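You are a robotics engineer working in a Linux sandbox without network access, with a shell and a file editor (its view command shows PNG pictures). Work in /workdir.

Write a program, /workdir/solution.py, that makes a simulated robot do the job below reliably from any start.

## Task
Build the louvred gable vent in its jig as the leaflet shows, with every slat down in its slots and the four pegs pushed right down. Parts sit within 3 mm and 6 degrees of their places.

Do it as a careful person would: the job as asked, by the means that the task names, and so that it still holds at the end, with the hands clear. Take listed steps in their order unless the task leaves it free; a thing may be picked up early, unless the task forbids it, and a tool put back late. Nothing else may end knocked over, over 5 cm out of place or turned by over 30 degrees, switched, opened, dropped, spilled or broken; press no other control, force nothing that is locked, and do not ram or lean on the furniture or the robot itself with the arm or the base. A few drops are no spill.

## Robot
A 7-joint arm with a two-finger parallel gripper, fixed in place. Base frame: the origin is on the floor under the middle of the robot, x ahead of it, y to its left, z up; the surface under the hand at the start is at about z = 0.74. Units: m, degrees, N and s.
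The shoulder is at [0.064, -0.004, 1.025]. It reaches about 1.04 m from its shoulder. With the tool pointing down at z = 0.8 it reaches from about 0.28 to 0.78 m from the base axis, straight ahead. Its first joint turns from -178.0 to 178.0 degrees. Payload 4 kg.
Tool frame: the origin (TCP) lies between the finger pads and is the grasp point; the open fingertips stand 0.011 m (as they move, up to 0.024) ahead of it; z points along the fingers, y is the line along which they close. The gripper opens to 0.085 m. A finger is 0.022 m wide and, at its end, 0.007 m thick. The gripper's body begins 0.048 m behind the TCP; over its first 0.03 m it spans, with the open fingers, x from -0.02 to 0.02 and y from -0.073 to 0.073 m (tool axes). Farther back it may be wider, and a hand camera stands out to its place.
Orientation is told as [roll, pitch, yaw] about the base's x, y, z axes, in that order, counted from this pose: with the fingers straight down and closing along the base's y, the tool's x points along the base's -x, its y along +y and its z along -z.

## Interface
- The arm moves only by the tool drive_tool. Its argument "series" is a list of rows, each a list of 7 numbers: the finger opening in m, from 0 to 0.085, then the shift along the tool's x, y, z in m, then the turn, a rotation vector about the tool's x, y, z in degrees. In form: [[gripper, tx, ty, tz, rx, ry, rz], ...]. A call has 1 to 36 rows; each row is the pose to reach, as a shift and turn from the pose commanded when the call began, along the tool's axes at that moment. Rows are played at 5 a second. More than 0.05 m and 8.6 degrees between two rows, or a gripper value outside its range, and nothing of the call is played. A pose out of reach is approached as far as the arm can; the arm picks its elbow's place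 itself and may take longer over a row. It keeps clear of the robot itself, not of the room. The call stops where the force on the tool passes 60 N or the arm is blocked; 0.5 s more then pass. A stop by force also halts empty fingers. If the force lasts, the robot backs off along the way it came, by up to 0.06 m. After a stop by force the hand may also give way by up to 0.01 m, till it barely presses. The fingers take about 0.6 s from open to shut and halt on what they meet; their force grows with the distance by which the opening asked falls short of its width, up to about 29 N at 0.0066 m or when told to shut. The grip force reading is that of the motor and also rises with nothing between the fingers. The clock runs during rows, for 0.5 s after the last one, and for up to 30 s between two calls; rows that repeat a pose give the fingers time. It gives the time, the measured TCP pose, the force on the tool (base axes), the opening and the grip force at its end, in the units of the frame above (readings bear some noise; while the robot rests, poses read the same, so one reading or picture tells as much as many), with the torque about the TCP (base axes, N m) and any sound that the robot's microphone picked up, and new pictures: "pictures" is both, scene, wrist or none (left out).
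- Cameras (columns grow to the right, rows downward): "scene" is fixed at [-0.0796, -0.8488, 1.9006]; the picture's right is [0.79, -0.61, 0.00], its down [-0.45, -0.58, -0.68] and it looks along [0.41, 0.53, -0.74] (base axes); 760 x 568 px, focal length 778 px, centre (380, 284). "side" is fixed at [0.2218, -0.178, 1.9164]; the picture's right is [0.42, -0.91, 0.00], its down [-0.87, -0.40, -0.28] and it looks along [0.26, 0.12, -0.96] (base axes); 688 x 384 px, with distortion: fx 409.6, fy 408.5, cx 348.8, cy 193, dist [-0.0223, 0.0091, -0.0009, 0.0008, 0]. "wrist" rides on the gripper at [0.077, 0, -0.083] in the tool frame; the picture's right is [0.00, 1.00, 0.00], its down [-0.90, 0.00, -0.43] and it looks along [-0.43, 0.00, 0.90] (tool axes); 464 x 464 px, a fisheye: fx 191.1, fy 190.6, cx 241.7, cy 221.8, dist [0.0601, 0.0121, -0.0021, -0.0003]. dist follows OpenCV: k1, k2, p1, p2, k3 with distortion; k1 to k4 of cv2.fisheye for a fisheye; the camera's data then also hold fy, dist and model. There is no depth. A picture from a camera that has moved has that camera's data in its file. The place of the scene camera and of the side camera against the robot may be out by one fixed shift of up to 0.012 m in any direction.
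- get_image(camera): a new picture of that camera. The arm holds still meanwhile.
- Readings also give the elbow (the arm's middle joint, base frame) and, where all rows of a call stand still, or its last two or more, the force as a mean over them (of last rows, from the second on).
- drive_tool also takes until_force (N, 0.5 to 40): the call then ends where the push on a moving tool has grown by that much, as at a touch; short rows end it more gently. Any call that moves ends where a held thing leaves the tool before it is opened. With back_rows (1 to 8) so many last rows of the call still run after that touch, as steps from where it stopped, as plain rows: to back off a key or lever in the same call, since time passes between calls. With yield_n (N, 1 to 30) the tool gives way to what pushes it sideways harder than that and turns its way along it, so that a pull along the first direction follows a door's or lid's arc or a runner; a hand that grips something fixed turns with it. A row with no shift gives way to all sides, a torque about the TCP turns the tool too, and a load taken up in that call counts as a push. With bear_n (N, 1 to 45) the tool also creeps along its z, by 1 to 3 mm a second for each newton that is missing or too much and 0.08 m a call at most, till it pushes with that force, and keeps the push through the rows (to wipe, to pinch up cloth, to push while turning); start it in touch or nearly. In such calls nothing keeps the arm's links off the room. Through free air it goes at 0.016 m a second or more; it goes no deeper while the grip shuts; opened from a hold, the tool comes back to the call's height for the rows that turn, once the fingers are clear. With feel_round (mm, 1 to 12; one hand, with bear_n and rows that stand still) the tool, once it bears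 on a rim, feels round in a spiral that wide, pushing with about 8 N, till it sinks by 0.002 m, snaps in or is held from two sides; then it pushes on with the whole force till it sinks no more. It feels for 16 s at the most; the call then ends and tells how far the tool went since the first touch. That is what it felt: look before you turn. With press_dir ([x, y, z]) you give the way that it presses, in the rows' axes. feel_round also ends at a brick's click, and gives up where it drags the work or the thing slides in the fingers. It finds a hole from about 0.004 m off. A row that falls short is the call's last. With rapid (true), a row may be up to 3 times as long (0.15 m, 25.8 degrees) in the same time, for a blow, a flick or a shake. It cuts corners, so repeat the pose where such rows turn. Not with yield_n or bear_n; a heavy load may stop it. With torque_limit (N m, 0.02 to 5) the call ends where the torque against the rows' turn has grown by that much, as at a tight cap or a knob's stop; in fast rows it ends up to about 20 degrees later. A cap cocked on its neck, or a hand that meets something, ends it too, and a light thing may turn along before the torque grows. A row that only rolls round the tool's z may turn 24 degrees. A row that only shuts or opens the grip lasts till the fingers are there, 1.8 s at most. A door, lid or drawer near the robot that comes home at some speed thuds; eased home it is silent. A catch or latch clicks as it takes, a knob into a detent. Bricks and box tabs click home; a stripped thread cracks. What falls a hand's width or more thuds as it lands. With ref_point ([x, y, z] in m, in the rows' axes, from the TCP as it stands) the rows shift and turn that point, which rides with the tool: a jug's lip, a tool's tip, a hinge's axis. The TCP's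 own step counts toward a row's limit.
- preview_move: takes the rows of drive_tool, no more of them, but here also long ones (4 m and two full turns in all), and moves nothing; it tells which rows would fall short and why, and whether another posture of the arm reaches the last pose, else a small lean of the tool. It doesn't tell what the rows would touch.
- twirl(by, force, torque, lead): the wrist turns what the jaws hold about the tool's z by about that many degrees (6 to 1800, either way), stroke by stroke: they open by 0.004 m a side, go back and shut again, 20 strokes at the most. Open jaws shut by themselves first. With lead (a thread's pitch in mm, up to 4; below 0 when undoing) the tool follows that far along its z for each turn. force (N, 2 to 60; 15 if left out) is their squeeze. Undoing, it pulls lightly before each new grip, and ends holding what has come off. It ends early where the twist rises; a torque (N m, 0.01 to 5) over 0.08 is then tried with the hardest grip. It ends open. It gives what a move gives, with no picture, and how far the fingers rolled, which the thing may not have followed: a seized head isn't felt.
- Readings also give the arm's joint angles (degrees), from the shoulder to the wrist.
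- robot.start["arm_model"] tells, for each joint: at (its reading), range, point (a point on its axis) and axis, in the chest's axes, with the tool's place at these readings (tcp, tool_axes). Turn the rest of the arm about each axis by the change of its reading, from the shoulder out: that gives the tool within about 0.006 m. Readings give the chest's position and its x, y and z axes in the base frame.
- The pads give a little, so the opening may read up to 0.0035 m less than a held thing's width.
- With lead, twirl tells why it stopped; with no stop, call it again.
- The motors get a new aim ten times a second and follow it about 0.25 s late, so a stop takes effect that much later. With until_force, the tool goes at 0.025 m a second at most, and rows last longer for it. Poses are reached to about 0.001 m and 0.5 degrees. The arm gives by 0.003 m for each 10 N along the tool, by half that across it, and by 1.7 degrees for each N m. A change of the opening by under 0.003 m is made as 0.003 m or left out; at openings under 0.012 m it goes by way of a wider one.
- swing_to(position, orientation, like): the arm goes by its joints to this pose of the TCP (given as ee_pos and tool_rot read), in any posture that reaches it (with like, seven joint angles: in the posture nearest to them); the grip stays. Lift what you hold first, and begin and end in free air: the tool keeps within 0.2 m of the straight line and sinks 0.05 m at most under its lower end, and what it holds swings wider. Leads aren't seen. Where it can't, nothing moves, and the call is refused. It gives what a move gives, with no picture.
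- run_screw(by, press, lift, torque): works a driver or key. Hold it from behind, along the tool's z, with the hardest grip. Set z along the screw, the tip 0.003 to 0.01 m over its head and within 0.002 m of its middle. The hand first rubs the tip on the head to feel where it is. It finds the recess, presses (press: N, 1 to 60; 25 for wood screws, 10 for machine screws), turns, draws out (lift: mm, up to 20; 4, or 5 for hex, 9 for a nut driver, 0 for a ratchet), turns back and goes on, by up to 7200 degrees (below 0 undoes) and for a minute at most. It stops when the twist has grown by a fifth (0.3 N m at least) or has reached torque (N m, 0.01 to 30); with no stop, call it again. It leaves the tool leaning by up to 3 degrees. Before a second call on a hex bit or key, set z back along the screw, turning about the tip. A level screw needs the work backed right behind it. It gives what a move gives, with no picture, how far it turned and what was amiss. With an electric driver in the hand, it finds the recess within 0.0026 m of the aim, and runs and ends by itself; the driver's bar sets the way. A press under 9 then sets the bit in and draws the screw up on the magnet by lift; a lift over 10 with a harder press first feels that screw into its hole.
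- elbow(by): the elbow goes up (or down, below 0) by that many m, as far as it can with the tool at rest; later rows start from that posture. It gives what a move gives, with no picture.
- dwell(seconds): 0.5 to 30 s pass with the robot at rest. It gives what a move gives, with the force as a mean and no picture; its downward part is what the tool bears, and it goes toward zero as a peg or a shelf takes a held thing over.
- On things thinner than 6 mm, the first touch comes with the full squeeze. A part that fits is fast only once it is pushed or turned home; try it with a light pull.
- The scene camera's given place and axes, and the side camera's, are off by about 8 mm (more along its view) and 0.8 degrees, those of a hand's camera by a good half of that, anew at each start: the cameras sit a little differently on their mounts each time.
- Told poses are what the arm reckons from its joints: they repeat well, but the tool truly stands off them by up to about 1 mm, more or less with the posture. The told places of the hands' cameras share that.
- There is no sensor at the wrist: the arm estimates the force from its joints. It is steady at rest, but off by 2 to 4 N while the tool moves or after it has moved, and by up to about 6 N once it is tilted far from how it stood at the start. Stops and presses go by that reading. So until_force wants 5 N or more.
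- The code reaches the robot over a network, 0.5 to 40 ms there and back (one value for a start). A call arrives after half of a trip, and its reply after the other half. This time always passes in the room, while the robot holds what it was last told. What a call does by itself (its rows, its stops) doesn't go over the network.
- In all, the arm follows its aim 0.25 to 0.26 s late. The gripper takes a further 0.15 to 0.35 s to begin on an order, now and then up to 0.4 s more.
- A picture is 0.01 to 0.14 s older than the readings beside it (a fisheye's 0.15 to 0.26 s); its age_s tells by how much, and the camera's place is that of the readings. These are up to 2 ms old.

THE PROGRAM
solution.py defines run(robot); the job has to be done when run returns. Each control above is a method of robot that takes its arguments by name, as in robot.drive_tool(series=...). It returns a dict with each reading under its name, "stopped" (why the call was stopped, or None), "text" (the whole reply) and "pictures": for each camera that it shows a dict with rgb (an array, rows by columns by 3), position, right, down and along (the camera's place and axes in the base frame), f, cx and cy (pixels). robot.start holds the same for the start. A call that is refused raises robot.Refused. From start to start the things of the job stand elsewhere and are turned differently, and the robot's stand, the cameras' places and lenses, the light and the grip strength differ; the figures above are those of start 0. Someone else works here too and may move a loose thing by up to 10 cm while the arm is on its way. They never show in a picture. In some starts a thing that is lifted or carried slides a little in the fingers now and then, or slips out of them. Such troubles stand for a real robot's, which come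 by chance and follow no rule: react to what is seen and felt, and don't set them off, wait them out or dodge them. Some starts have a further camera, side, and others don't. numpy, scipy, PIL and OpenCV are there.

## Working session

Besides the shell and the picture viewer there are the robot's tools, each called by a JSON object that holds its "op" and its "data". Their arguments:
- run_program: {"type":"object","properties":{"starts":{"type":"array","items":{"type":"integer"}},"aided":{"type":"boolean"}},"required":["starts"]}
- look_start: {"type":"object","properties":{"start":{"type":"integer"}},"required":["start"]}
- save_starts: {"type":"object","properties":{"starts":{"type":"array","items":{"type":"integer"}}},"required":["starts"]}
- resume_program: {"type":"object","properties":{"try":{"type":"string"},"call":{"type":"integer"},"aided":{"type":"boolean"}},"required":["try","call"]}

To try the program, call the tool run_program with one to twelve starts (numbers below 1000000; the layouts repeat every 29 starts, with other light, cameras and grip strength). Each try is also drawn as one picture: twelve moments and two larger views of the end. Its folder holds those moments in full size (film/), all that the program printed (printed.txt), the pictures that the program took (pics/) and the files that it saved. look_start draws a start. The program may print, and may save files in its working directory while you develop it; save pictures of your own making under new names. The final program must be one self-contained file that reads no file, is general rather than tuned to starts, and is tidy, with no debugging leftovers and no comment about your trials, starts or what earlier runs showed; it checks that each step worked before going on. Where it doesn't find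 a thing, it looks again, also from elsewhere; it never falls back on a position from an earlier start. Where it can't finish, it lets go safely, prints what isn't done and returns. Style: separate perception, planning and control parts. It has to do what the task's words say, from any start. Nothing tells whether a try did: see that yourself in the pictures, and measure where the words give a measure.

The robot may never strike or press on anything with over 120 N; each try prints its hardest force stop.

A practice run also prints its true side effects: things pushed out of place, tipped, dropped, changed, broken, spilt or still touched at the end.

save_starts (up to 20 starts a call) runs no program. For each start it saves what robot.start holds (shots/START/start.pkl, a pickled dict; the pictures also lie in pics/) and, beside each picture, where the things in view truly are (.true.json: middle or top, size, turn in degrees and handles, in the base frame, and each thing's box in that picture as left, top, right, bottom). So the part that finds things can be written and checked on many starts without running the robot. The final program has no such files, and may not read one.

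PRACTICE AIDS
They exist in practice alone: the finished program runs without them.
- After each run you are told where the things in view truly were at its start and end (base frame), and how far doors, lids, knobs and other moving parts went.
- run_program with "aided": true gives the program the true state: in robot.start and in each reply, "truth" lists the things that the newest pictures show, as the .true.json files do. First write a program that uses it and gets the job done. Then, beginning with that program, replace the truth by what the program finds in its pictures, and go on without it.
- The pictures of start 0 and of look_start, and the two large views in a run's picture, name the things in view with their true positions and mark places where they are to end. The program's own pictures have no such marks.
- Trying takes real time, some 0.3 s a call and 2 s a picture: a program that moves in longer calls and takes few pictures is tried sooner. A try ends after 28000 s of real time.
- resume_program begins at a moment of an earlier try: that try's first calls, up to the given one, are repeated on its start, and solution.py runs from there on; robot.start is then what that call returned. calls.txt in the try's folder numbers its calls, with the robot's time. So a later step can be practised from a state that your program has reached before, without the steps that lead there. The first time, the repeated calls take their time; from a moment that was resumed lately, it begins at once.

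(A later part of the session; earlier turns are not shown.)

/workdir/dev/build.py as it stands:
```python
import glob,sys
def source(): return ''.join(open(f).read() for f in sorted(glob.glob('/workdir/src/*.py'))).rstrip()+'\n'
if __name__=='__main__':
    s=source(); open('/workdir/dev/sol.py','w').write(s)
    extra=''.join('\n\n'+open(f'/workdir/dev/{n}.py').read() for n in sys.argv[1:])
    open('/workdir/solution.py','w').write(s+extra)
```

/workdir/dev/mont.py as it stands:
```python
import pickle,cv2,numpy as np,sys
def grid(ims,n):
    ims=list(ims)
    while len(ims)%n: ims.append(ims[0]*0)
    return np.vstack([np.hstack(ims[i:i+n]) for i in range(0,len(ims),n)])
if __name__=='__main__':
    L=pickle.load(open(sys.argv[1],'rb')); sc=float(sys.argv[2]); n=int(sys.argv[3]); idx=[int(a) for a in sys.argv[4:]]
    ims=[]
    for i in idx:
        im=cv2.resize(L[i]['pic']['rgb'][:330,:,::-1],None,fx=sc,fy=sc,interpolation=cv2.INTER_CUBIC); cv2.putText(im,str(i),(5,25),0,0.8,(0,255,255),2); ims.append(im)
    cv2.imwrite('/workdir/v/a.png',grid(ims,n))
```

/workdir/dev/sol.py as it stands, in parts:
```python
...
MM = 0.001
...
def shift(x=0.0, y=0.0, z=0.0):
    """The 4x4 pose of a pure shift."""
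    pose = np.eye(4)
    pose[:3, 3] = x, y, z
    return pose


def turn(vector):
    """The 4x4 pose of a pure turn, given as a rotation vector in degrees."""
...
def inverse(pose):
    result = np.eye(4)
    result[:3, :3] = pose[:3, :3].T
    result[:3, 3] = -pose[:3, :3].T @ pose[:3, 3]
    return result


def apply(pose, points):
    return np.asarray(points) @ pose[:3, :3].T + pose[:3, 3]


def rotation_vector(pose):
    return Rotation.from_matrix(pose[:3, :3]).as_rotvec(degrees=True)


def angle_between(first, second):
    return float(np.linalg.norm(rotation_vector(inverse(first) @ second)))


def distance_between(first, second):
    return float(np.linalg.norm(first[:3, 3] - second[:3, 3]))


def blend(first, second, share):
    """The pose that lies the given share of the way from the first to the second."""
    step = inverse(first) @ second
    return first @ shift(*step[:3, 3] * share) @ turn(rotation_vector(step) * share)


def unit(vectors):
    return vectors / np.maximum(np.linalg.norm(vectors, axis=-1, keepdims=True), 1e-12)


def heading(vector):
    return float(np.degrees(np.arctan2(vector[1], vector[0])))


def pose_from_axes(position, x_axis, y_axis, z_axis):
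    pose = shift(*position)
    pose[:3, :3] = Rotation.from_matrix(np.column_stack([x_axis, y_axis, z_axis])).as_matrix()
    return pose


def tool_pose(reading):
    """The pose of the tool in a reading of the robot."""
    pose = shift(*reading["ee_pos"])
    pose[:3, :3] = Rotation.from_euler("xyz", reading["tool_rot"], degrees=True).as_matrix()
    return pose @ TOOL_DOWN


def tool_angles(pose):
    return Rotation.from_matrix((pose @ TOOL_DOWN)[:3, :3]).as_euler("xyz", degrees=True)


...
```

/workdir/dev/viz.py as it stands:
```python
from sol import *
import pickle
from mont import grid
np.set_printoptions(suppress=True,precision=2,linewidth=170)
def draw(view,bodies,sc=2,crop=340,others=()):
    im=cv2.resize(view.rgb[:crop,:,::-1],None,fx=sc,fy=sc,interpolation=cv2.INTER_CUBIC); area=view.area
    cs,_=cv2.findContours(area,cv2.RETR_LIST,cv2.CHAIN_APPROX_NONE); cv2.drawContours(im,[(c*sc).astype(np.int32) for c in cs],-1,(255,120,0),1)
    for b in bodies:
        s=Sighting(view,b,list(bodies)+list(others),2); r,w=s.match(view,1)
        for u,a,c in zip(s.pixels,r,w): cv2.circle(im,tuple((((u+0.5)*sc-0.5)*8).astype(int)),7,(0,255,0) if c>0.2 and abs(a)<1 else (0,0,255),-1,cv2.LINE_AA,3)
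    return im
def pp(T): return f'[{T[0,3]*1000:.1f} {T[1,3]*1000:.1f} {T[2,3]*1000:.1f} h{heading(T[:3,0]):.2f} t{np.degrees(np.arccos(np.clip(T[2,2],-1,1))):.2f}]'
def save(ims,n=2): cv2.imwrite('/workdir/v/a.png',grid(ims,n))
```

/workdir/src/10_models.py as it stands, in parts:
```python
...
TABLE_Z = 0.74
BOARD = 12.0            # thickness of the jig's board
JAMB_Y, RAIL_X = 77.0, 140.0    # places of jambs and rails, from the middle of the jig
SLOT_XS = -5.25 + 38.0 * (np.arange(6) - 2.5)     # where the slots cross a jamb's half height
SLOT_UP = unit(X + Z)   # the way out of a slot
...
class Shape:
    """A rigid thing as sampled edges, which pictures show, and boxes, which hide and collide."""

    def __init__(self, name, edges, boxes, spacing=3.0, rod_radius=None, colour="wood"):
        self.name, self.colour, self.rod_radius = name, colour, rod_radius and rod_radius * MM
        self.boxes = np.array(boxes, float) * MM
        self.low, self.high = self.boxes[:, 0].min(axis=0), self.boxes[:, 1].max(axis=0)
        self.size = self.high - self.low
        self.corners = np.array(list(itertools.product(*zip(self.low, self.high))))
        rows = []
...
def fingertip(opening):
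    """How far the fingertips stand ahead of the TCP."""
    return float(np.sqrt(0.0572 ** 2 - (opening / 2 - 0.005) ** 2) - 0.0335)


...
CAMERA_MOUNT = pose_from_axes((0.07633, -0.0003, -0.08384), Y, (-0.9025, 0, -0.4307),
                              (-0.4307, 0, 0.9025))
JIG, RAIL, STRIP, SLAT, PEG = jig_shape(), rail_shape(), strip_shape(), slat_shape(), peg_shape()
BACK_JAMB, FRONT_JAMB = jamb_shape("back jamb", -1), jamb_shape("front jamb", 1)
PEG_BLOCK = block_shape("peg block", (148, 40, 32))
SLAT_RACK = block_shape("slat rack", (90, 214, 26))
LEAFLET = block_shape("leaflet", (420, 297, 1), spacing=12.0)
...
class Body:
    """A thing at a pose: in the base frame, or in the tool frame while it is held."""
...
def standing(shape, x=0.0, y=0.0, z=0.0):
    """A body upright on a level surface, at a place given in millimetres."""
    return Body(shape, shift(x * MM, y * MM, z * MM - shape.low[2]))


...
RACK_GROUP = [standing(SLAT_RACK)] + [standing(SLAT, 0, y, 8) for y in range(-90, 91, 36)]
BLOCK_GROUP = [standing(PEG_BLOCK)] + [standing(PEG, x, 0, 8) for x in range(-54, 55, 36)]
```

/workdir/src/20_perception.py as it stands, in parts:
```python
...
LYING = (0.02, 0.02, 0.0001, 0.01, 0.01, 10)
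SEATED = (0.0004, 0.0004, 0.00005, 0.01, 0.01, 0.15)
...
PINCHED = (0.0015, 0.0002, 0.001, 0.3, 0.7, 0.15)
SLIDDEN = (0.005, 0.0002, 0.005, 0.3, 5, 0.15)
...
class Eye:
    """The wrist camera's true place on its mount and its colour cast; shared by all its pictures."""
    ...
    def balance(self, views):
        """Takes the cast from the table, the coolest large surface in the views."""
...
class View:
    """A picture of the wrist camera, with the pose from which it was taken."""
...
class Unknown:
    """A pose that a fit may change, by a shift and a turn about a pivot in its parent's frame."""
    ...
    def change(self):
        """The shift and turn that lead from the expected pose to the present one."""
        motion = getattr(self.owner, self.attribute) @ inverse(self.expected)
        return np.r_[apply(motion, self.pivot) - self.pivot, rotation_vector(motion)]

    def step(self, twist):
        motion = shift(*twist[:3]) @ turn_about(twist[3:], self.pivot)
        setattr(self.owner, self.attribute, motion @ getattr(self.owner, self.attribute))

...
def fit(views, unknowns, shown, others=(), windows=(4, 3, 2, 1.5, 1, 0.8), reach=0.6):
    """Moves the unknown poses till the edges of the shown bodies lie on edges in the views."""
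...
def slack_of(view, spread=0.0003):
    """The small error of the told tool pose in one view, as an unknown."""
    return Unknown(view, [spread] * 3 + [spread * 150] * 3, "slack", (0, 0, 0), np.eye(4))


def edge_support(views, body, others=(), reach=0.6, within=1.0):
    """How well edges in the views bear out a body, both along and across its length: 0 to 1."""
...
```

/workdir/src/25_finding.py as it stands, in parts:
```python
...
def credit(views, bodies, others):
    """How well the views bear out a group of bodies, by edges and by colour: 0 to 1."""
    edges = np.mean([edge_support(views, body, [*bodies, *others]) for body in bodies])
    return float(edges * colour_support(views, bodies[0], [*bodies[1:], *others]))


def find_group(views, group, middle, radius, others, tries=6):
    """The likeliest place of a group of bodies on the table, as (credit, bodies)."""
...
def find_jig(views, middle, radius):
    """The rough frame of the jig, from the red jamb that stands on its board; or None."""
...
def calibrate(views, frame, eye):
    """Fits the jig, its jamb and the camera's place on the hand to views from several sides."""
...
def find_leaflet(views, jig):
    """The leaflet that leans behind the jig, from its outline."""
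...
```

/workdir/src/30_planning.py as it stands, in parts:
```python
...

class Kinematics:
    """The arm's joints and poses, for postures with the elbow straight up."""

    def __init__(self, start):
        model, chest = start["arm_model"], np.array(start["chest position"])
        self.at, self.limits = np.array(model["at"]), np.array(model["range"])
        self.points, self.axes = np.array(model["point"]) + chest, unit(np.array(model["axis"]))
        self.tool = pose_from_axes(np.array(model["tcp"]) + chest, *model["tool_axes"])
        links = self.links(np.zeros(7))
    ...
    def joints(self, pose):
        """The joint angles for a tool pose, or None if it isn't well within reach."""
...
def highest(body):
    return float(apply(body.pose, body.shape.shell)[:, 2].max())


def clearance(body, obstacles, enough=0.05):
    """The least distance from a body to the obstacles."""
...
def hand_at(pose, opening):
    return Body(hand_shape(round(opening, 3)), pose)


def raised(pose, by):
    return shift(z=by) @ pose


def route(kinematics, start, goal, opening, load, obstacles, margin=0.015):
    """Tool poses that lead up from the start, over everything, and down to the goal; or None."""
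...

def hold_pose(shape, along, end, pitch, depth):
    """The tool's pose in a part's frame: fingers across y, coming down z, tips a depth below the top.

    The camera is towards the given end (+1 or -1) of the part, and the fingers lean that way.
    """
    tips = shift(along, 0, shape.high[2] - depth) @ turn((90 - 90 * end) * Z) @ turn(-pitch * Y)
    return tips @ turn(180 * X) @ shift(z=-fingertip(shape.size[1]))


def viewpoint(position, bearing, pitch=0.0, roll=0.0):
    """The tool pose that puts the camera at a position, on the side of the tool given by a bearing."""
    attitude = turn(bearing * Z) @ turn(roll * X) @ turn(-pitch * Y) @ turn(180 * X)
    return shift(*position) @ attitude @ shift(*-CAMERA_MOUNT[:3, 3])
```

```bash
cd /workdir; cat > src/35_plans.py <<'E'
class Seat:
    """Where a part belongs: midway between two anchors on bodies that are already in the jig."""

    def __init__(self, label, shape, anchors, up, travel):
        self.label, self.shape, self.anchors = label, shape, anchors
        self.up, self.travel = up, travel * MM      # the way out, and how deep the part goes in

    @property
    def pose(self):
        first, second = (apply(body.pose, np.multiply(point, MM)) for body, point in self.anchors)
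        along = unit(second - first)
        across = unit(np.cross(self.up, along))
        return pose_from_axes((first + second) / 2, along, across, np.cross(along, across))

    def backed_out(self, pose, by):
        return shift(*by * self.up) @ pose


def seats(bench):
    """The seats in the leaflet's order; each is worked out once the parts before it are in."""
    jig, back = bench.jig, bench.seated[0]
    yield Seat("front jamb", FRONT_JAMB, [(jig, (x, -JAMB_Y, BOARD + 25)) for x in (-164, 164)], Z, 14)
    front = bench.seated[-1]
    for number, x in enumerate(SLOT_XS, 1):
        anchors = [(jamb, x * X + 1.5 * SLOT_UP) for jamb in (front, back)]
        yield Seat(f"slat {number}", SLAT, anchors, jig.pose[:3, :3] @ SLOT_UP, 65)
    for number, x in enumerate((RAIL_X, -RAIL_X), 1):
        yield Seat(f"rail {number}", RAIL, [(jamb, x * X) for jamb in (front, back)], Z, 50)
    rails = bench.seated[-1], bench.seated[-2]
    for number, y in enumerate((JAMB_Y, -JAMB_Y), 1):
        yield Seat(f"cover strip {number}", STRIP, [(rail, (y, 0, 32.5)) for rail in rails], Z, 0)
    for number, (strip, x) in enumerate(itertools.product(bench.seated[-2:], (RAIL_X, -RAIL_X)), 1):
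        yield Seat(f"peg {number}", PEG, [(strip, (x + step, 0, -15)) for step in (-1, 1)], Z, 65)


class Grasp:
    """A way to hold a part, and how it is turned about its own z when taken and when seated."""

    def __init__(self, cost, hold, opening, taken, seated):
        self.cost, self.hold, self.opening, self.taken, self.seated = cost, hold, opening, taken, seated


# For each part: depth of the fingertips below its top, best lean of the tool, and offsets along it.
GRIPS = {FRONT_JAMB: (0.022, 15, (0, 0.02, -0.02, -0.04)), SLAT: (0.016, 0, (0, -0.02, -0.04)),
         RAIL: (0.016, 10, (0, -0.02, -0.04)), STRIP: (0.0125, 15, (0, 0.03, -0.03, -0.06)),
         PEG: (0.016, 0, (0,))}


def pose_cost(kinematics, pose, opening, obstacles, away):
    """How awkward and how tight it is for the hand to come to a pose from a point further out."""
    strain = max(kinematics.strain(pose), kinematics.strain(shift(*away) @ pose))
    if strain == np.inf:
        return strain
    hands = [hand_at(shift(*share * away) @ pose, opening) for share in (0, 0.3, 1)]
    room = min(clearance(hand, obstacles, 0.006) for hand in hands)
    return strain + (0.006 - room) / 0.003 if room > 0.001 else np.inf


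def plan_grasp(kinematics, part, seat, obstacles):
    """The best grasp that serves both to take a part and to seat it; or None."""
    shape, width = part.shape, part.shape.size[1]
    depth, best_pitch, offsets = GRIPS[shape]
    spins = [turn(angle * Z) for angle in range(0, 360, 15 if shape is PEG else 180)]
    options = sorted((abs(pitch - best_pitch) / 25 + abs(along) / 0.04, pitch, along)
                     for pitch in range(0, 46, 5) for along in offsets)
    best = None
    for cost, pitch, along in options:
        if best and cost >= best.cost:
            break
        hold = hold_pose(shape, along, pitch, depth - 0.0115 * np.sin(np.radians(pitch)))
        taking = [(pose_cost(kinematics, part.pose @ spin @ hold, width + 2 * slack, obstacles, 0.05 * Z)
                   + (0.01 - slack) * 100, k, slack) for k, spin in enumerate(spins) for slack in (0.01, 0.007, 0.004)]
        seating = [pose_cost(kinematics, seat.pose @ spin @ hold, width + RELEASE, obstacles,
                             (seat.travel + 0.02) * seat.up) for spin in spins]
        for take, k, slack in taking:
            j = k if shape is FRONT_JAMB else int(np.argmin(seating))
            if cost + take + seating[j] < (best.cost if best else np.inf):
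                best = Grasp(cost + take + seating[j], hold, width + 2 * slack, spins[k], spins[j])
    return best


def plan_view(kinematics, position, bearing=None):
    """An easy tool pose with the camera near a position, leaning outwards as far as needed; or None."""
    outward = unit((position - kinematics.shoulder) * [1, 1, 0])
    options = []
    for pitch, back, swing in itertools.product((0, 10, 20, 30), (0, 0.04, 0.08, 0.14), (0, -20, 20, -45, 45)):
        facing = swing + (heading(outward) if bearing is None else bearing)
        pose = viewpoint(position - back * outward, facing, pitch)
        options.append((2 * kinematics.strain(pose) + pitch / 30 + back / 0.05 + abs(swing) / 30, pose))
    cost, pose = min(options, key=lambda option: option[0])
    return pose if cost < np.inf else None


E
python3 - <<'E'
p='/workdir/src/30_planning.py'; s=open(p).read()
old=s[s.index('def hold_pose'):s.index('def viewpoint')]
s=s.replace(old,'''def hold_pose(shape, along, pitch, depth):
    """The tool's pose in a part's frame: fingers across y, tips a depth below the top.

    The camera is towards the part's x, and the fingers point that way by the pitch.
    """
    tips = shift(along, 0, shape.high[2] - depth) @ turn(-pitch * Y)
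    return tips @ turn(180 * X) @ shift(z=-fingertip(shape.size[1]))


''')
s=s.replace('''def viewpoint(position, bearing, pitch=0.0, roll=0.0):''','''def viewpoint(position, bearing, pitch=0.0):''').replace(" @ turn(roll * X)","")
s=s.replace('''class Kinematics:''','''RELEASE = 0.007         # how much the fingers open to let go of a part


class Kinematics:''')
open(p,'w').write(s)
E
cat > src/40_control.py <<'E'
# ----------------------------------------------------------------------------------------------
# Control
# ----------------------------------------------------------------------------------------------

class Trouble(Exception):
    """A step didn't work out."""


class Arm:
    """Moves the tool through poses in the base frame, and takes pictures."""

    def __init__(self, robot):
        self.robot, self.kinematics, self.eye = robot, Kinematics(robot.start), Eye()
        self.reading = robot.start
        self.aim = self.pose        # the commanded pose, from which rows count
        self.grip = min(0.085, self.reading["opening"])

    @property
    def pose(self):
        return tool_pose(self.reading)

    @property
    def opening(self):
        return self.reading["opening"]

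    def play(self, poses, **options):
        """Plays poses as rows of one call; tells whether all of them were reached."""
        steps = [inverse(self.aim) @ pose for pose in poses]
        rows = [[float(v) for v in (self.grip, *step[:3, 3], *rotation_vector(step))] for step in steps]
        self.reading = self.robot.drive_tool(series=rows, **options)
        arrived = not self.reading["stopped"] and distance_between(self.pose, poses[-1]) < 0.004
        self.aim = poses[-1] if arrived else self.pose
        return arrived

    def follow(self, poses, step=0.035, swing=7.0, **options):
        """Goes through poses in straight lines, at most a step and a swing in each row."""
        rows, last = [], self.aim
        for pose in poses:
            count = 1 + int(max(distance_between(last, pose) / step, angle_between(last, pose) / swing))
            rows += [blend(last, pose, (k + 1) / count) for k in range(count)]
            last = pose
        while rows:
            part = list(itertools.takewhile(lambda pose: angle_between(self.aim, pose) < 150, rows[:36]))
            rows = rows[len(part):]
            if not self.play(part, **options):
                return False
        return True

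    def swing(self, pose):
        """Goes to a pose by the joints, into the posture with the elbow up."""
        self.reading = self.robot.swing_to(position=[float(v) for v in pose[:3, 3]],
                                           orientation=[float(v) for v in tool_angles(pose)],
                                           like=[float(v) for v in self.kinematics.joints(pose)])
        self.aim = self.pose

    def raise_elbow(self):
        if abs(self.reading["joint angles"][2]) > 15:
            self.reading = self.robot.elbow(by=0.3)

    def set_grip(self, opening):
        if abs(opening - self.grip) > 0.001:
            self.grip = opening
            self.play([self.aim] * 3)

    def look(self):
        """A view from where the arm stands, once it is at rest."""
        self.play([self.aim], pictures="wrist")
        return View(self.reading["pictures"]["wrist"], self.opening, self.eye)


E
cat > src/50_job.py <<'E'
class Bench:
    """What is known about the things on the table."""

    def __init__(self):
        self.jig = None
        self.seated, self.loose, self.fixtures = [], [], []

    def bodies(self, *without):
        return [body for body in self.fixtures + self.seated + self.loose if body not in without]


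class Builder:
    """Surveys the table, then takes the parts one by one and seats them."""

    def __init__(self, robot):
        self.arm, self.bench, self.held = Arm(robot), Bench(), None
        self.kinematics = self.arm.kinematics

    def travel(self, goal):
        arm = self.arm
        poses = route(self.kinematics, arm.aim, goal, arm.opening, self.held, self.bench.bodies())
        if poses is None:
            raise Trouble("no free way for the arm")
        arrived = arm.follow(poses[:-1])
        arm.raise_elbow()
        if not (arrived and arm.follow(poses[-1:])):
            raise Trouble(f"the arm was stopped on its way: {arm.reading['stopped']}")

    def view_from(self, position, bearing=None):
        """A list with the view from about a position; empty if the arm can't get there."""
        pose = plan_view(self.kinematics, np.asarray(position), bearing)
        if pose is None or clearance(hand_at(pose, self.arm.grip), self.bench.bodies()) < 0.02:
            return []
        self.travel(pose)
        return [self.arm.look()]

    def survey_jig(self):
        arm, bench, views = self.arm, self.bench, []
        axis = self.kinematics.shoulder * [1, 1, 0]
        for azimuth in (25, -25, 75, -75, 125, -125):
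            position = axis + apply(turn(azimuth * Z), (0.56, 0, TABLE_Z + 0.43))
            if not views:
                arm.swing(viewpoint(position, azimuth))
            views += self.view_from(position)
            arm.eye.balance(views)
            frame = find_jig(views[-2:], axis + apply(turn(azimuth * Z), (0.3, 0, 0)), 0.75) if len(views) > 1 else None
            if frame is None:
                continue
            close = []
            for x, y, z, bearing in ((0.1, -0.03, 0.27, 0), (0, -0.06, 0.3, 90), (-0.1, -0.03, 0.27, 180),
                                     (-0.13, 0, 0.21, 165), (0, 0.03, 0.21, 90), (0.13, 0, 0.21, 15)):
                close += self.view_from(apply(frame, (x, y, z)), heading(frame[:3, 0]) + bearing)
            jig, jamb = calibrate(close, frame, arm.eye)
            note("jig", pp(jig.pose), pp(inverse(jig.pose) @ jamb.pose), credit(close, [jig, jamb], []), (arm.eye.pose - CAMERA_MOUNT)[:3, 3] / MM)
            if credit(close, [jig, jamb], []) > 0.55:
                bench.jig, bench.seated = jig, [jamb]
                bench.fixtures = [jig, find_leaflet(views + close, jig)]
                return views + close
        raise Trouble("the jig is not to be seen")

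    def survey_parts(self, views):
        bench = self.bench
        for x, y in ((0.3, -0.1), (0.55, -0.05), (0.33, 0.08), (0, -0.2), (-0.3, -0.12), (-0.3, 0.08), (-0.5, 0.03)):
            views += self.view_from(apply(bench.jig.pose, (x, y, 0.3)))
        for group in [[standing(FRONT_JAMB)], RACK_GROUP, BLOCK_GROUP] + 2 * [[standing(STRIP)], [standing(RAIL)]]:
            score, bodies = find_group(views, group, bench.jig.centre, 0.8, bench.bodies())
            note(group[0].shape.name, score, pp(bodies[0].pose))
            if score < 0.35:
                raise Trouble(f"no {group[0].shape.name} is to be seen")
            bench.loose += bodies

    def refit(self, views, part, spread):
        others = self.bench.bodies(part)
        before = part.pose
        fit(views, [Unknown(part, spread)], [part], others, (3, 2, 1.5, 1, 1))
        score = edge_support(views, part, others)
        note("  refit", score, pp(inverse(before) @ part.pose))
        return score

    def take(self, seat):
        arm, bench = self.arm, self.bench
        plans = [(plan_grasp(self.kinematics, part, seat, bench.bodies(part)), part)
                 for part in bench.loose if part.shape is seat.shape]
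        grasp, part = min(((grasp, part) for grasp, part in plans if grasp), key=lambda plan: plan[0].cost)
        note(seat.label, "cost", grasp.cost, "hold", pp(grasp.hold), grasp.opening)
        spread = (0.003, 0.003, 0.0003, 1, 1, 3) if part.shape in (SLAT, PEG) else LYING
        upright = part.pose @ grasp.taken
        arm.set_grip(0.085)
        views = self.view_from(part.centre * [1, 1, 0] + (highest(part) + 0.17) * Z, heading(upright[:3, 0]))
        self.refit(views, part, spread)
        self.travel(raised(part.pose @ grasp.taken @ grasp.hold, 0.04))
        arm.set_grip(grasp.opening)
        self.refit(views + [arm.look()], part, spread)
        part.pose = part.pose @ grasp.taken
        pose = part.pose @ grasp.hold
        if not arm.follow([raised(pose, 0.03), pose], step=0.005, until_force=8):
            raise Trouble("touched something")
        arm.set_grip(0.0)
        view = arm.look()
        bench.loose.remove(part)
        slip = inverse(view.tool) @ part.pose @ grasp.hold
        pinched = shift(slip[0, 3], 0, slip[2, 3]) @ turn(rotation_vector(slip)[1] * Y) @ inverse(grasp.hold)
        self.held = Body(part.shape, pinched, held=True)
        fit([view], [Unknown(self.held, PINCHED)], [self.held], bench.bodies(), (3, 2, 1.5, 1, 1))
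        note("  held", arm.opening, pv(slip), pv(self.held.pose @ inverse(pinched)), edge_support([view], self.held, bench.bodies(), within=1.5))
        if not arm.follow([raised(arm.aim, 0.03)], step=0.01, until_force=20):
            raise Trouble("stuck")
        return grasp

    def aim_at(self, seat, grasp):
        """Looks at the held part and its seat; gives the told tool pose that puts it there."""
        arm, bench, held = self.arm, self.bench, self.held
        view = arm.look()
        grip = Unknown(held, SLIDDEN)
        shown = [held, bench.jig, *bench.seated]
        spreads = fit([view], [grip, slack_of(view, 0.0005)] + [Unknown(body, SEATED) for body in bench.seated], shown,
            bench.loose, (4, 3, 2, 1.5, 1, 1), 0.35)
        goal = seat.pose @ grasp.seated @ inverse(held.pose) @ inverse(view.slack)
        note("  aim", grip.change() * [1000, 1000, 1000, 1, 1, 1], spreads[0] * [1000, 1000, 1000, 1, 1, 1], "slack", pv(view.slack), edge_support([view], held, shown, within=1.5))
        return goal, view

    def put(self, seat, grasp):
        arm, bench, held = self.arm, self.bench, self.held
        hover = seat.travel + 0.006
        goal = seat.pose @ grasp.seated @ inverse(held.pose)
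        self.travel(seat.backed_out(goal, hover + 0.01))
        goal, view = self.aim_at(seat, grasp)
        for attempt in range(5):
            arm.follow([seat.backed_out(goal, hover)], step=0.01)
            goal, view = self.aim_at(seat, grasp)
            bias = turn(rotation_vector(inverse(view.told_tool) @ arm.aim))
            target = goal @ bias
            arm.follow([seat.backed_out(target, hover - 0.002), seat.backed_out(target, -0.004)], step=0.0025, until_force=12)
            frame = seat.pose
            error = inverse(frame) @ arm.pose @ inverse(goal) @ frame
            note("  down", pv(error), np.array(arm.reading["force"]) @ frame[:3, :3], arm.reading["stopped"])
            if error[2, 3] < 0.002:
                break
        else:
            raise Trouble("jammed")
        view = arm.look()
        arm.set_grip(held.shape.size[1] + RELEASE)
        part, self.held = Body(held.shape, seat.pose), None
        bench.seated.append(part)
        arm.follow([seat.backed_out(arm.aim, 0.04)], step=0.01)
        view = arm.look()
        fit([view], [Unknown(part, (0.002,) * 3 + (1,) * 3), slack_of(view, 0.0005)], [bench.jig, *bench.seated], bench.loose, (3, 2, 1.5, 1, 1), 0.35)
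        note("  seated", pv(inverse(seat.pose) @ part.pose), edge_support([view], part, bench.bodies()))
        part.pose = seat.pose

    def build(self):
        self.survey_parts(self.survey_jig())
        for seat in seats(self.bench):
            self.put(seat, self.take(seat))


def run(robot):
    Builder(robot).build()
E
cat > dev/x_dev.py <<'E'
import pickle, traceback, time
np.set_printoptions(suppress=True, precision=2, linewidth=200)
_log = open('notes.txt', 'w'); _calls = [0]; _views = []
def pp(T): return f'[{T[0,3]*1000:.1f} {T[1,3]*1000:.1f} {T[2,3]*1000:.1f} h{heading(T[:3,0]):.2f} t{np.degrees(np.arccos(np.clip(T[2,2],-1,1))):.2f}]'
def pv(T): return '[%.1f %.1f %.1f | %.2f %.2f %.2f]' % (*T[:3,3]*1000, *rotation_vector(T))
def note(*a):
    print(f'c{_calls[0]} v{len(_views)-1}', *[('%.4g' % x if isinstance(x, (float, np.floating)) else x) for x in a], file=_log, flush=True)
class Spy:
    def __init__(self, robot): self.robot, self.start, self.Refused, self.f = robot, robot.start, robot.Refused, open('trace.txt', 'w')
    def __getattr__(self, name):
        def call(**k):
            r = getattr(self.robot, name)(**k); _calls[0] += 1
            print(_calls[0], name, {a: (np.round(b[-1], 4).tolist(), len(b)) if a == 'series' else b for a, b in k.items()}, '->', r['text'].replace('\n', '; ')[:900], file=self.f, flush=True)
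            return r
        return call
_look = Arm.look
def look(self):
    v = _look(self); b = _builder[0]
    rec = dict(pic=self.reading['pictures']['wrist'], opening=self.opening, eye=self.eye.pose, cast=self.eye.cast, call=_calls[0], truth=self.reading.get('truth'),
               bodies=[(x.shape.name, x.pose, x.held) for x in b.bench.bodies() + ([b.held] if b.held else [])])
    pickle.dump(rec, open(f'view{len(_views):03d}.pkl', 'wb')); _views.append(0)
    return v
Arm.look = look
_builder = []
def run(robot):
    b = Builder(Spy(robot)); _builder.append(b)
    try: b.build()
    except Exception: note(traceback.format_exc()); print(traceback.format_exc()[-300:])
    note('end', b.arm.reading['clock'], time.process_time())
E
cd dev; python3 build.py x_dev
```

```text
(no output)
```

{"op": "run_program", "data": {"starts": [3]}}

```text
start 3: the program ran to its end; ended at 151 s after 86 calls; force stops 0; side effects: vent jamb is still touched; picture: runs/007_start3/film.png
truly, at the start (base frame, m): front jamb middle [0.345, -0.172, 0.765], turned 85.0 degrees; louvre slat middle [0.505, 0.31, 0.776], turned -88.0 degrees; louvre slat middle [0.506, 0.274, 0.776], turned -88.0 degrees; louvre slat middle [0.507, 0.238, 0.776], turned -88.0 degrees; louvre slat middle [0.509, 0.202, 0.776], turned -88.0 degrees; louvre slat middle [0.51, 0.166, 0.776], turned -88.0 degrees; louvre slat middle [0.511, 0.13, 0.776], turned -88.0 degrees; notched rail middle [0.518, -0.375, 0.765], turned -3.0 degrees; notched rail middle [0.51, -0.429, 0.765], turned -1.0 degrees; cover strip middle [0.545, -0.519, 0.747], turned -174.0 degrees; cover strip middle [0.496, -0.627, 0.747], turned -175.0 degrees; tall peg middle [0.366, 0.199, 0.79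], turned -93.0 degrees; tall peg middle [0.364, 0.163, 0.79], turned -93.0 degrees; tall peg middle [0.362, 0.127, 0.79], turned -93.0 degrees; tall peg middle [0.36, 0.091, 0.79], turned -93.0 degrees; slat block middle [0.508, 0.22, 0.753], turned -88.0 degrees
truly, at the end (base frame, m): front jamb middle [0.458, -0.134, 0.784], turned -90.0 degrees; louvre slat middle [0.505, 0.31, 0.776], turned -88.0 degrees; louvre slat middle [0.506, 0.274, 0.776], turned -88.0 degrees; louvre slat middle [0.507, 0.238, 0.776], turned -88.0 degrees; louvre slat middle [0.509, 0.202, 0.776], turned -88.0 degrees; louvre slat middle [0.51, 0.166, 0.776], turned -88.0 degrees; louvre slat middle [0.511, 0.13, 0.776], turned -88.0 degrees; notched rail middle [0.518, -0.375, 0.765], turned -3.0 degrees; notched rail middle [0.51, -0.429, 0.765], turned -1.0 degrees; cover strip middle [0.545, -0.519, 0.747], turned -174.0 degrees; cover strip middle [0.496, -0.627, 0.747], turned -175.0 degrees; tall peg middle [0.366, 0.199, 0.79], turned -93.0 degrees; tall peg middle [0.364, 0.163, 0.79], turned -93.0 degrees; tall peg middle [0.362, 0.127, 0.79], turned -93.0 degrees; tall peg middle [0.36, 0.091, 0.79], turned -93.0 degrees; back jamb middle [0.612, -0.13, 0.777], turned -90.0 degrees
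 call last):
  File "solution.py", line 1289, in run
    try: b.build()
         ~~~~~~~^^
  File "solution.py", line 1256, in build
    self.put(seat, self.take(seat))
    ~~~~~~~~^^^^^^^^^^^^^^^^^^^^^^^
  File "solution.py", line 1242, in put
    raise Trouble("jammed")
<run_path>.Trouble: jammed
```

```bash
cd /workdir/runs/007_start3; cat notes.txt; tail -22 trace.txt | cut -c1-620
```

```text
c29 v7 jig [534.7 -131.1 739.9 h-90.05 t0.00] [-0.2 77.0 37.1 h0.04 t0.00] 0.8462 [-2.67  4.64  3.6 ]
c54 v14 front jamb 0.786 [345.4 -172.1 765.1 h84.55 t0.00]
c54 v14 slat rack 0.6997 [508.2 219.0 752.9 h-178.27 t0.00]
c54 v14 peg block 0.7027 [363.5 143.7 756.0 h86.58 t0.00]
c54 v14 cover strip 0.9439 [495.9 -627.8 747.2 h5.24 t0.00]
c54 v14 rail 0.8104 [517.7 -375.5 765.1 h177.12 t0.00]
c54 v14 cover strip 0.9436 [495.9 -627.8 747.2 h5.24 t0.00]
c54 v14 rail 0.8147 [517.7 -375.5 765.1 h177.11 t0.00]
c54 v14 front jamb cost 0.1706 hold [-6.0 0.0 28.5 h0.00 t165.00] 0.044
c58 v15   refit 0.9164 [0.4 0.4 0.0 h-0.05 t0.00]
c62 v16   refit 0.9572 [-0.2 -0.0 -0.0 h0.02 t0.00]
c65 v17   held 0.0239 [-0.7 1.0 -1.0 | 0.01 -0.34 -0.26] [-0.2 0.1 -0.3 | -0.07 0.01 -0.02] 0.9094
c71 v18   aim [ 0.04  0.07 -0.1   0.02 -0.06  0.  ] [0.15 0.11 0.42 0.21 0.19 0.07] slack [-0.0 -0.1 -0.2 | 0.02 0.03 -0.01] 0.9035
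c73 v19   aim [ 0.14  0.07  0.19 -0.02  0.02 -0.04] [0.15 0.11 0.42 0.2  0.19 0.07] slack [0.1 -0.3 -0.4 | 0.02 -0.00 0.01] 0.9207
c74 v19   down [0.0 -0.4 7.7 | -0.25 -0.13 0.23] [-1.7 -1.   0.9] stopped in row 8: the force on the tool changed by as much as was asked; the commanded pose now lies on the row's line, as far along as the tool got
c76 v20   aim [-0.17  0.    2.24  0.1   0.27 -0.02] [0.19 0.11 0.6  0.21 0.26 0.07] slack [-0.0 0.0 -0.4 | 0.01 0.01 0.03] 0.7038
c77 v20   down [-0.5 -0.2 5.1 | -0.16 -0.12 -0.05] [-2.  -0.5  1.1] stopped in row 10: the force on the tool changed by as much as was asked; the commanded pose now lies on the row's line, as far along as the tool got
c79 v21   aim [-0.29  0.02 -2.73  0.09 -2.6   0.07] [0.15 0.11 0.43 0.19 0.19 0.07] slack [0.1 -0.4 -0.4 | 0.02 0.01 0.02] 0.8864
c80 v21   down [-0.7 -0.2 7.5 | -0.05 -0.32 0.21] [-2.7 -0.7  0.4] stopped in row 10: the force on the tool changed by as much as was asked; the commanded pose now lies on the row's line, as far along as the tool got
c82 v22   aim [ 0.29  0.02  0.24 -0.11  2.18  0.04] [0.14 0.11 0.41 0.21 0.18 0.07] slack [0.0 -0.2 -0.1 | 0.02 -0.02 0.01] 0.8976
c83 v22   down [-0.8 -0.1 7.2 | -0.25 0.23 -0.17] [-4.5 -1.7  1. ] stopped in row 8: the force on the tool changed by as much as was asked; the commanded pose now lies on the row's line, as far along as the tool got
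c85 v23   aim [ 0.08  0.05 -2.84  0.05  0.09 -0.05] [0.18 0.12 0.53 0.21 0.22 0.07] slack [0.2 -0.3 -0.2 | 0.03 0.00 0.01] 0.7286
c86 v23   down [1.9 -0.0 10.1 | 0.07 -0.08 0.27] [-0.   0.7 -0.2] stopped in row 8: the force on the tool changed by as much as was asked; the commanded pose now lies on the row's line, as far along as the tool got
c86 v23 Traceback (most recent call last):
  File "solution.py", line 1289, in run
    try: b.build()
         ~~~~~~~^^
  File "solution.py", line 1256, in build
    self.put(seat, self.take(seat))
    ~~~~~~~~^^^^^^^^^^^^^^^^^^^^^^^
  File "solution.py", line 1242, in put
    raise Trouble("jammed")
<run_path>.Trouble: jammed

c86 v23 end 151.1 19.09
65 drive_tool {'series': ([0.0, 0.0, 0.0, 0.0, 0.0, 0.0, 0.0], 1), 'pictures': 'wrist'} -> clock: 117.1; ee_pos: [0.3435, -0.1767, 0.7927]; tool_rot: [-0.1, 15.4, -95.7]; force: [0.3, 0.5, -0.8]; mean force: [0.3, 0.57, -0.73]; ft_torque: [-0.15, -0.08, 0.01]; opening: 0.0239; grip_force: 26.0; joint angles: [-54.3, 35.7, -15.3, 118.7, -6.1, 35.9, 130.6]; elbow: [0.1982, -0.201, 1.3682]; joints allow a turn about the tool's z of: [360.0, -120.0]; chest position: [-0.0001, 0.0001, 1.0248]; chest axes: [[1.0, 0.0, 0.0], [0.0, 1.0, 0.0], [0.0, 0.0, 1.0]]
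66 drive_tool {'series': ([0.0, 0.0078, -0.0, -0.029, 0.0, 0.0, 0.0], 4), 'until_force': 20} -> clock: 118.8; ee_pos: [0.3438, -0.1773, 0.8232]; tool_rot: [-0.1, 15.3, -95.7]; force: [-0.4, 0.4, -1.8]; ft_torque: [-0.09, -0.03, 0.09]; opening: 0.0239; grip_force: 25.9; joint angles: [-55.0, 31.5, -16.0, 117.4, -6.3, 41.2, 130.0]; elbow: [0.1811, -0.182, 1.384]; joints allow a turn about the tool's z of: [360.0, -120.0]; chest position: [-0.0001, 0.0001, 1.0248]; chest axes: [[1.0, 0.0, 0.0], [0.0, 1.0, 0.0], [0.0, 0.0, 1.0]]
67 drive_tool {'series': ([0.0, 0.0593, 0.084, -0.0509, -33.5866, -12.0409, 145.4268], 36)} -> clock: 126.6; ee_pos: [0.431, -0.1413, 0.8869]; tool_rot: [7.6, 8.9, 116.6]; force: [-1.3, 1.8, -1.2]; ft_torque: [-0.44, -0.09, -0.03]; opening: 0.0239; grip_force: 25.5; joint angles: [9.8, 25.4, 29.7, 111.3, -0.9, 45.7, -46.0]; elbow: [0.2418, 0.0249, 1.404]; joints allow a turn about the tool's z of: [190.0, -290.0]; chest position: [-0.0001, 0.0001, 1.0248]; chest axes: [[1.0, 0.0, 0.0], [0.0, 1.0, 0.0], [0.0, 0.0, 1.0]]
68 drive_tool {'series': ([0.0, -0.0023, -0.029, -0.0087, 2.0382, 4.6204, 26.3365], 6)} -> clock: 128.3; ee_pos: [0.4571, -0.1254, 0.8919]; tool_rot: [-0.1, 15.1, 89.6]; force: [-1.1, 1.6, -0.5]; ft_torque: [-0.38, -0.12, 0.16]; opening: 0.0239; grip_force: 25.5; joint angles: [21.4, 27.5, 39.0, 110.6, -3.2, 43.8, -74.4]; elbow: [0.246, 0.0661, 1.3959]; joints allow a turn about the tool's z of: [160.0, -320.0]; chest position: [-0.0001, 0.0001, 1.0248]; chest axes: [[1.0, 0.0, 0.0], [0.0, 1.0, 0.0], [0.0, 0.0, 1.0]]
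69 elbow {'by': 0.3} -> clock: 129.4; ee_pos: [0.457, -0.1259, 0.8917]; tool_rot: [0.0, 15.1, 89.7]; force: [-1.6, 0.7, -0.4]; ft_torque: [-0.25, -0.19, 0.14]; opening: 0.0239; grip_force: 25.6; joint angles: [15.5, 25.9, 30.4, 110.4, 2.9, 43.8, -80.4]; elbow: [0.2419, 0.0439, 1.4017]; out of reach, approached as far as the arm can: row 1; chest position: [-0.0001, 0.0001, 1.0248]; chest axes: [[1.0, 0.0, 0.0], [0.0, 1.0, 0.0], [0.0, 0.0, 1.0]]
70 drive_tool {'series': ([0.0, -0.015, -0.0001, 0.056, -0.0032, 0.012, 0.0008], 2)} -> clock: 130.3; ee_pos: [0.4571, -0.1256, 0.8328]; tool_rot: [-0.1, 15.1, 89.7]; force: [-1.2, 1.9, -1.1]; ft_torque: [-0.48, -0.18, 0.1]; opening: 0.0239; grip_force: 25.3; joint angles: [13.5, 32.6, 28.3, 114.0, 0.0, 33.8, -79.8]; elbow: [0.285, 0.048, 1.3778]; joints allow a turn about the tool's z of: [160.0, -310.0]; chest position: [-0.0001, 0.0001, 1.0248]; chest axes: [[1.0, 0.0, 0.0], [0.0, 1.0, 0.0], [0.0, 0.0, 1.0]]
71 drive_tool {'series': ([0.0, 0.0, 0.0, 0.0, 0.0, 0.0, 0.0], 1), 'pictures': 'wrist'} -> clock: 131.0; ee_pos: [0.4569, -0.1256, 0.8332]; tool_rot: [0.0, 15.1, 89.7]; force: [-1.2, 1.5, -1.1]; mean force: [-1.24, 1.47, -1.17]; ft_torque: [-0.4, -0.17, 0.09]; opening: 0.0239; grip_force: 25.8; joint angles: [13.5, 32.6, 28.3, 114.0, 0.1, 33.8, -79.8]; elbow: [0.2839, 0.0469, 1.3781]; joints allow a turn about the tool's z of: [160.0, -310.0]; chest position: [-0.0001, 0.0001, 1.0248]; chest axes: [[1.0, 0.0, 0.0], [0.0, 1.0, 0.0], [0.0, 0.0, 1.0]]
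72 drive_tool {'series': ([0.0, -0.0027, 0.0001, 0.0099, -0.0422, 0.0364, 0.0091], 2)} -> clock: 132.0; ee_pos: [0.4571, -0.1256, 0.8235]; tool_rot: [0.0, 15.1, 89.7]; force: [-0.7, 1.2, 0.6]; ft_torque: [-0.12, 0.04, 0.07]; opening: 0.0239; grip_force: 26.3; joint angles: [13.1, 33.8, 27.9, 114.5, -0.4, 32.3, -79.7]; elbow: [0.292, 0.048, 1.3731]; joints allow a turn about the tool's z of: [160.0, -320.0]; chest position: [-0.0001, 0.0001, 1.0248]; chest axes: [[1.0, 0.0, 0.0], [0.0, 1.0, 0.0], [0.0, 0.0, 1.0]]
73 drive_tool {'series': ([0.0, 0.0, 0.0, 0.0, 0.0, 0.0, 0.0], 1), 'pictures': 'wrist'} -> clock: 132.7; ee_pos: [0.4571, -0.1256, 0.8231]; tool_rot: [0.0, 15.1, 89.7]; force: [-0.9, 1.4, 0.5]; mean force: [-0.82, 1.36, 0.56]; ft_torque: [-0.12, 0.04, 0.1]; opening: 0.0239; grip_force: 25.6; joint angles: [13.1, 33.8, 27.9, 114.5, -0.4, 32.1, -79.7]; elbow: [0.292, 0.048, 1.3731]; joints allow a turn about the tool's z of: [160.0, -320.0]; chest position: [-0.0001, 0.0001, 1.0248]; chest axes: [[1.0, 0.0, 0.0], [0.0, 1.0, 0.0], [0.0, 0.0, 1.0]]
74 drive_tool {'series': ([0.0, -0.0066, 0.0001, 0.0232, 0.0361, 0.1964, -0.2658], 10), 'until_force': 12} -> clock: 135.0; ee_pos: [0.4574, -0.126, 0.8116]; tool_rot: [0.2, 15.5, 90.2]; force: [-1.0, 1.7, 0.9]; ft_torque: [-0.16, -0.05, -0.02]; opening: 0.0239; grip_force: 25.8; joint angles: [13.2, 35.5, 27.7, 114.9, -0.6, 30.4, -79.7]; elbow: [0.3009, 0.0499, 1.3658]; joints allow a turn about the tool's z of: [160.0, -320.0]; chest position: [-0.0001, 0.0001, 1.0248]; chest axes: [[1.0, 0.0, 0.0], [0.0, 1.0, 0.0], [0.0, 0.0, 1.0]]; stopped in row 8: the force on the tool changed by as much as was asked; the c
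75 drive_tool {'series': ([0.0, 0.0033, -0.0002, -0.0119, 0.1775, -0.1334, 0.2869], 2)} -> clock: 135.9; ee_pos: [0.4567, -0.1252, 0.8246]; tool_rot: [-0.2, 15.4, 89.8]; force: [-0.7, 0.9, -2.1]; ft_torque: [-0.16, -0.03, 0.03]; opening: 0.0239; grip_force: 25.9; joint angles: [13.7, 33.6, 28.4, 114.8, -0.3, 32.0, -79.8]; elbow: [0.29, 0.0502, 1.3738]; joints allow a turn about the tool's z of: [160.0, -320.0]; chest position: [-0.0001, 0.0001, 1.0248]; chest axes: [[1.0, 0.0, 0.0], [0.0, 1.0, 0.0], [0.0, 0.0, 1.0]]
76 drive_tool {'series': ([0.0, 0.0, 0.0, 0.0, 0.0, 0.0, 0.0], 1), 'pictures': 'wrist'} -> clock: 136.6; ee_pos: [0.457, -0.1254, 0.8239]; tool_rot: [-0.2, 15.4, 89.8]; force: [-1.0, 0.9, -1.9]; mean force: [-0.93, 0.9, -1.94]; ft_torque: [-0.16, -0.02, 0.02]; opening: 0.0239; grip_force: 25.8; joint angles: [13.7, 33.7, 28.3, 114.8, -0.3, 31.9, -79.8]; elbow: [0.2909, 0.05, 1.3729]; joints allow a turn about the tool's z of: [160.0, -320.0]; chest position: [-0.0001, 0.0001, 1.0248]; chest axes: [[1.0, 0.0, 0.0], [0.0, 1.0, 0.0], [0.0, 0.0, 1.0]]
77 drive_tool {'series': ([0.0, -0.0059, -0.0003, 0.0208, -0.2527, -0.3633, -0.13], 10), 'until_force': 12} -> clock: 139.1; ee_pos: [0.4579, -0.1253, 0.8114]; tool_rot: [0.2, 15.2, 89.9]; force: [-0.5, 2.0, 1.1]; ft_torque: [-0.54, 0.0, 0.07]; opening: 0.0239; grip_force: 25.8; joint angles: [13.0, 35.5, 27.6, 114.7, -1.1, 30.7, -79.4]; elbow: [0.3019, 0.0488, 1.3661]; joints allow a turn about the tool's z of: [160.0, -320.0]; chest position: [-0.0001, 0.0001, 1.0248]; chest axes: [[1.0, 0.0, 0.0], [0.0, 1.0, 0.0], [0.0, 0.0, 1.0]]; stopped in row 10: the force on the tool changed by as much as was asked; the c
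78 drive_tool {'series': ([0.0, 0.0044, -0.0001, -0.0142, 0.1693, -0.1185, -0.0029], 2)} -> clock: 140.0; ee_pos: [0.4572, -0.1255, 0.8265]; tool_rot: [-0.1, 14.8, 89.8]; force: [-0.2, 1.5, -2.0]; ft_torque: [-0.36, -0.12, -0.02]; opening: 0.0239; grip_force: 26.3; joint angles: [13.0, 33.3, 28.0, 114.3, -0.8, 32.7, -78.9]; elbow: [0.2891, 0.0459, 1.3751]; joints allow a turn about the tool's z of: [160.0, -320.0]; chest position: [-0.0001, 0.0001, 1.0248]; chest axes: [[1.0, 0.0, 0.0], [0.0, 1.0, 0.0], [0.0, 0.0, 1.0]]
79 drive_tool {'series': ([0.0, 0.0, 0.0, 0.0, 0.0, 0.0, 0.0], 1), 'pictures': 'wrist'} -> clock: 140.8; ee_pos: [0.4572, -0.1257, 0.8262]; tool_rot: [-0.1, 14.8, 89.8]; force: [-0.2, 1.5, -2.0]; mean force: [-0.23, 1.48, -2.03]; ft_torque: [-0.38, -0.14, -0.04]; opening: 0.0239; grip_force: 25.6; joint angles: [12.9, 33.4, 28.0, 114.3, -0.8, 32.7, -78.9]; elbow: [0.2891, 0.0459, 1.3751]; joints allow a turn about the tool's z of: [160.0, -320.0]; chest position: [-0.0001, 0.0001, 1.0248]; chest axes: [[1.0, 0.0, 0.0], [0.0, 1.0, 0.0], [0.0, 0.0, 1.0]]
80 drive_tool {'series': ([0.0, -0.0073, 0.0003, 0.0259, -0.2243, 2.843, -0.2129], 11), 'until_force': 12} -> clock: 143.3; ee_pos: [0.4575, -0.1247, 0.8109]; tool_rot: [0.2, 18.0, 90.2]; force: [-0.7, 2.7, 0.4]; ft_torque: [-0.56, -0.12, 0.09]; opening: 0.0239; grip_force: 26.0; joint angles: [17.1, 36.5, 30.5, 115.3, 0.6, 29.8, -82.5]; elbow: [0.3039, 0.0681, 1.361]; joints allow a turn about the tool's z of: [160.0, -320.0]; chest position: [-0.0001, 0.0001, 1.0248]; chest axes: [[1.0, 0.0, 0.0], [0.0, 1.0, 0.0], [0.0, 0.0, 1.0]]; stopped in row 10: the force on the tool changed by as much as was asked; the co
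81 drive_tool {'series': ([0.0, 0.0047, -0.0001, -0.0116, -0.0143, -0.3187, 0.2161], 2)} -> clock: 144.2; ee_pos: [0.4575, -0.1263, 0.8232]; tool_rot: [0.0, 17.6, 90.1]; force: [-0.3, 0.1, -2.6]; ft_torque: [-0.17, -0.03, -0.17]; opening: 0.0239; grip_force: 25.9; joint angles: [16.8, 34.7, 30.7, 115.0, 0.9, 31.4, -81.8]; elbow: [0.2941, 0.064, 1.369]; joints allow a turn about the tool's z of: [160.0, -320.0]; chest position: [-0.0001, 0.0001, 1.0248]; chest axes: [[1.0, 0.0, 0.0], [0.0, 1.0, 0.0], [0.0, 0.0, 1.0]]
82 drive_tool {'series': ([0.0, 0.0, 0.0, 0.0, 0.0, 0.0, 0.0], 1), 'pictures': 'wrist'} -> clock: 144.9; ee_pos: [0.4577, -0.1264, 0.8229]; tool_rot: [0.0, 17.6, 90.1]; force: [-0.3, 0.0, -2.6]; mean force: [-0.3, 0.03, -2.6]; ft_torque: [-0.13, -0.02, -0.15]; opening: 0.0239; grip_force: 25.9; joint angles: [16.8, 34.7, 30.7, 115.0, 0.9, 31.3, -81.8]; elbow: [0.2941, 0.064, 1.369]; joints allow a turn about the tool's z of: [160.0, -320.0]; chest position: [-0.0001, 0.0001, 1.0248]; chest axes: [[1.0, 0.0, 0.0], [0.0, 1.0, 0.0], [0.0, 0.0, 1.0]]
83 drive_tool {'series': ([0.0, -0.0065, -0.0002, 0.0224, -0.1668, -2.1429, 0.028], 10), 'until_force': 12} -> clock: 147.2; ee_pos: [0.4579, -0.1255, 0.8113]; tool_rot: [0.3, 15.3, 89.9]; force: [-1.7, 4.5, 1.0]; ft_torque: [-0.48, -0.14, 0.05]; opening: 0.0239; grip_force: 25.8; joint angles: [13.3, 35.6, 28.0, 114.7, -1.4, 30.6, -79.2]; elbow: [0.3021, 0.0512, 1.3649]; joints allow a turn about the tool's z of: [160.0, -320.0]; chest position: [-0.0001, 0.0002, 1.0248]; chest axes: [[1.0, 0.0, 0.0], [0.0, 1.0, -0.0001], [0.0, 0.0001, 1.0]]; stopped in row 8: the force on the tool changed by as much as was aske
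84 drive_tool {'series': ([0.0, 0.004, 0.0001, -0.0122, 0.289, 0.2293, -0.0921], 2)} -> clock: 148.1; ee_pos: [0.4577, -0.1275, 0.8241]; tool_rot: [0.2, 15.2, 89.8]; force: [-1.8, 1.6, -2.8]; ft_torque: [-0.41, -0.27, 0.11]; opening: 0.0239; grip_force: 26.0; joint angles: [13.4, 34.0, 28.5, 114.1, -0.9, 32.7, -78.9]; elbow: [0.293, 0.049, 1.3718]; joints allow a turn about the tool's z of: [160.0, -320.0]; chest position: [-0.0001, 0.0001, 1.0248]; chest axes: [[1.0, 0.0, 0.0], [0.0, 1.0, 0.0], [0.0, 0.0, 1.0]]
85 drive_tool {'series': ([0.0, 0.0, 0.0, 0.0, 0.0, 0.0, 0.0], 1), 'pictures': 'wrist'} -> clock: 148.8; ee_pos: [0.4576, -0.1274, 0.8238]; tool_rot: [0.3, 15.2, 89.9]; force: [-2.0, 1.5, -2.9]; mean force: [-1.9, 1.48, -2.92]; ft_torque: [-0.41, -0.27, 0.1]; opening: 0.0239; grip_force: 25.0; joint angles: [13.4, 34.0, 28.5, 114.1, -0.9, 32.7, -78.9]; elbow: [0.293, 0.049, 1.3718]; joints allow a turn about the tool's z of: [160.0, -320.0]; chest position: [-0.0001, 0.0001, 1.0248]; chest axes: [[1.0, 0.0, 0.0], [0.0, 1.0, 0.0], [0.0, 0.0, 1.0]]
86 drive_tool {'series': ([0.0, -0.0067, 0.0, 0.0261, 0.1436, 0.1501, -0.16], 11), 'until_force': 12} -> clock: 151.1; ee_pos: [0.4577, -0.1286, 0.8112]; tool_rot: [0.0, 15.5, 90.2]; force: [0.7, 0.0, -0.2]; ft_torque: [0.2, 0.02, 0.12]; opening: 0.0239; grip_force: 25.7; joint angles: [13.0, 35.5, 28.1, 115.1, -1.3, 29.9, -78.6]; elbow: [0.3021, 0.0499, 1.3659]; joints allow a turn about the tool's z of: [160.0, -320.0]; chest position: [-0.0001, 0.0001, 1.0248]; chest axes: [[1.0, 0.0, 0.0], [0.0, 1.0, 0.0], [0.0, 0.0, 1.0]]; stopped in row 8: the force on the tool changed by as much as was asked; the commanded
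```

```bash
cd /workdir/dev; cat >> viz.py <<'E'
SH={s.name:s for s in (JIG,RAIL,STRIP,SLAT,PEG,BACK_JAMB,FRONT_JAMB,PEG_BLOCK,SLAT_RACK,LEAFLET)}
def load(run,k):
    import glob
    r=pickle.load(open(glob.glob(f'/workdir/runs/{run}*/view{k:03d}.pkl')[0],'rb')); eye=Eye(); eye.pose=r['eye']; eye.cast=r['cast']
    return View(r['pic'],r['opening'],eye),[Body(SH[n],p,h) for n,p,h in r['bodies']]
E
cat > show.py <<'E'
from viz import *
import sys
run,sc,n,over=sys.argv[1],float(sys.argv[2]),int(sys.argv[3]),int(sys.argv[4]); ims=[]
for k in map(int,sys.argv[5:]):
    v,B=load(run,k); im=draw(v,B if over else [],sc,330); cv2.putText(im,str(k),(5,25),0,0.8,(0,255,255),2); ims.append(im)
save(ims,n)
E
python3 show.py 007 2 2 0 19 20; ls ../runs/007_start3/film | head -20
```

```text
00_0s.png
01_14s.png
02_26s.png
03_39s.png
04_51s.png
05_63s.png
06_69s.png
07_81s.png
08_111s.png
09_127s.png
10_143s.png
11_151s.png
```

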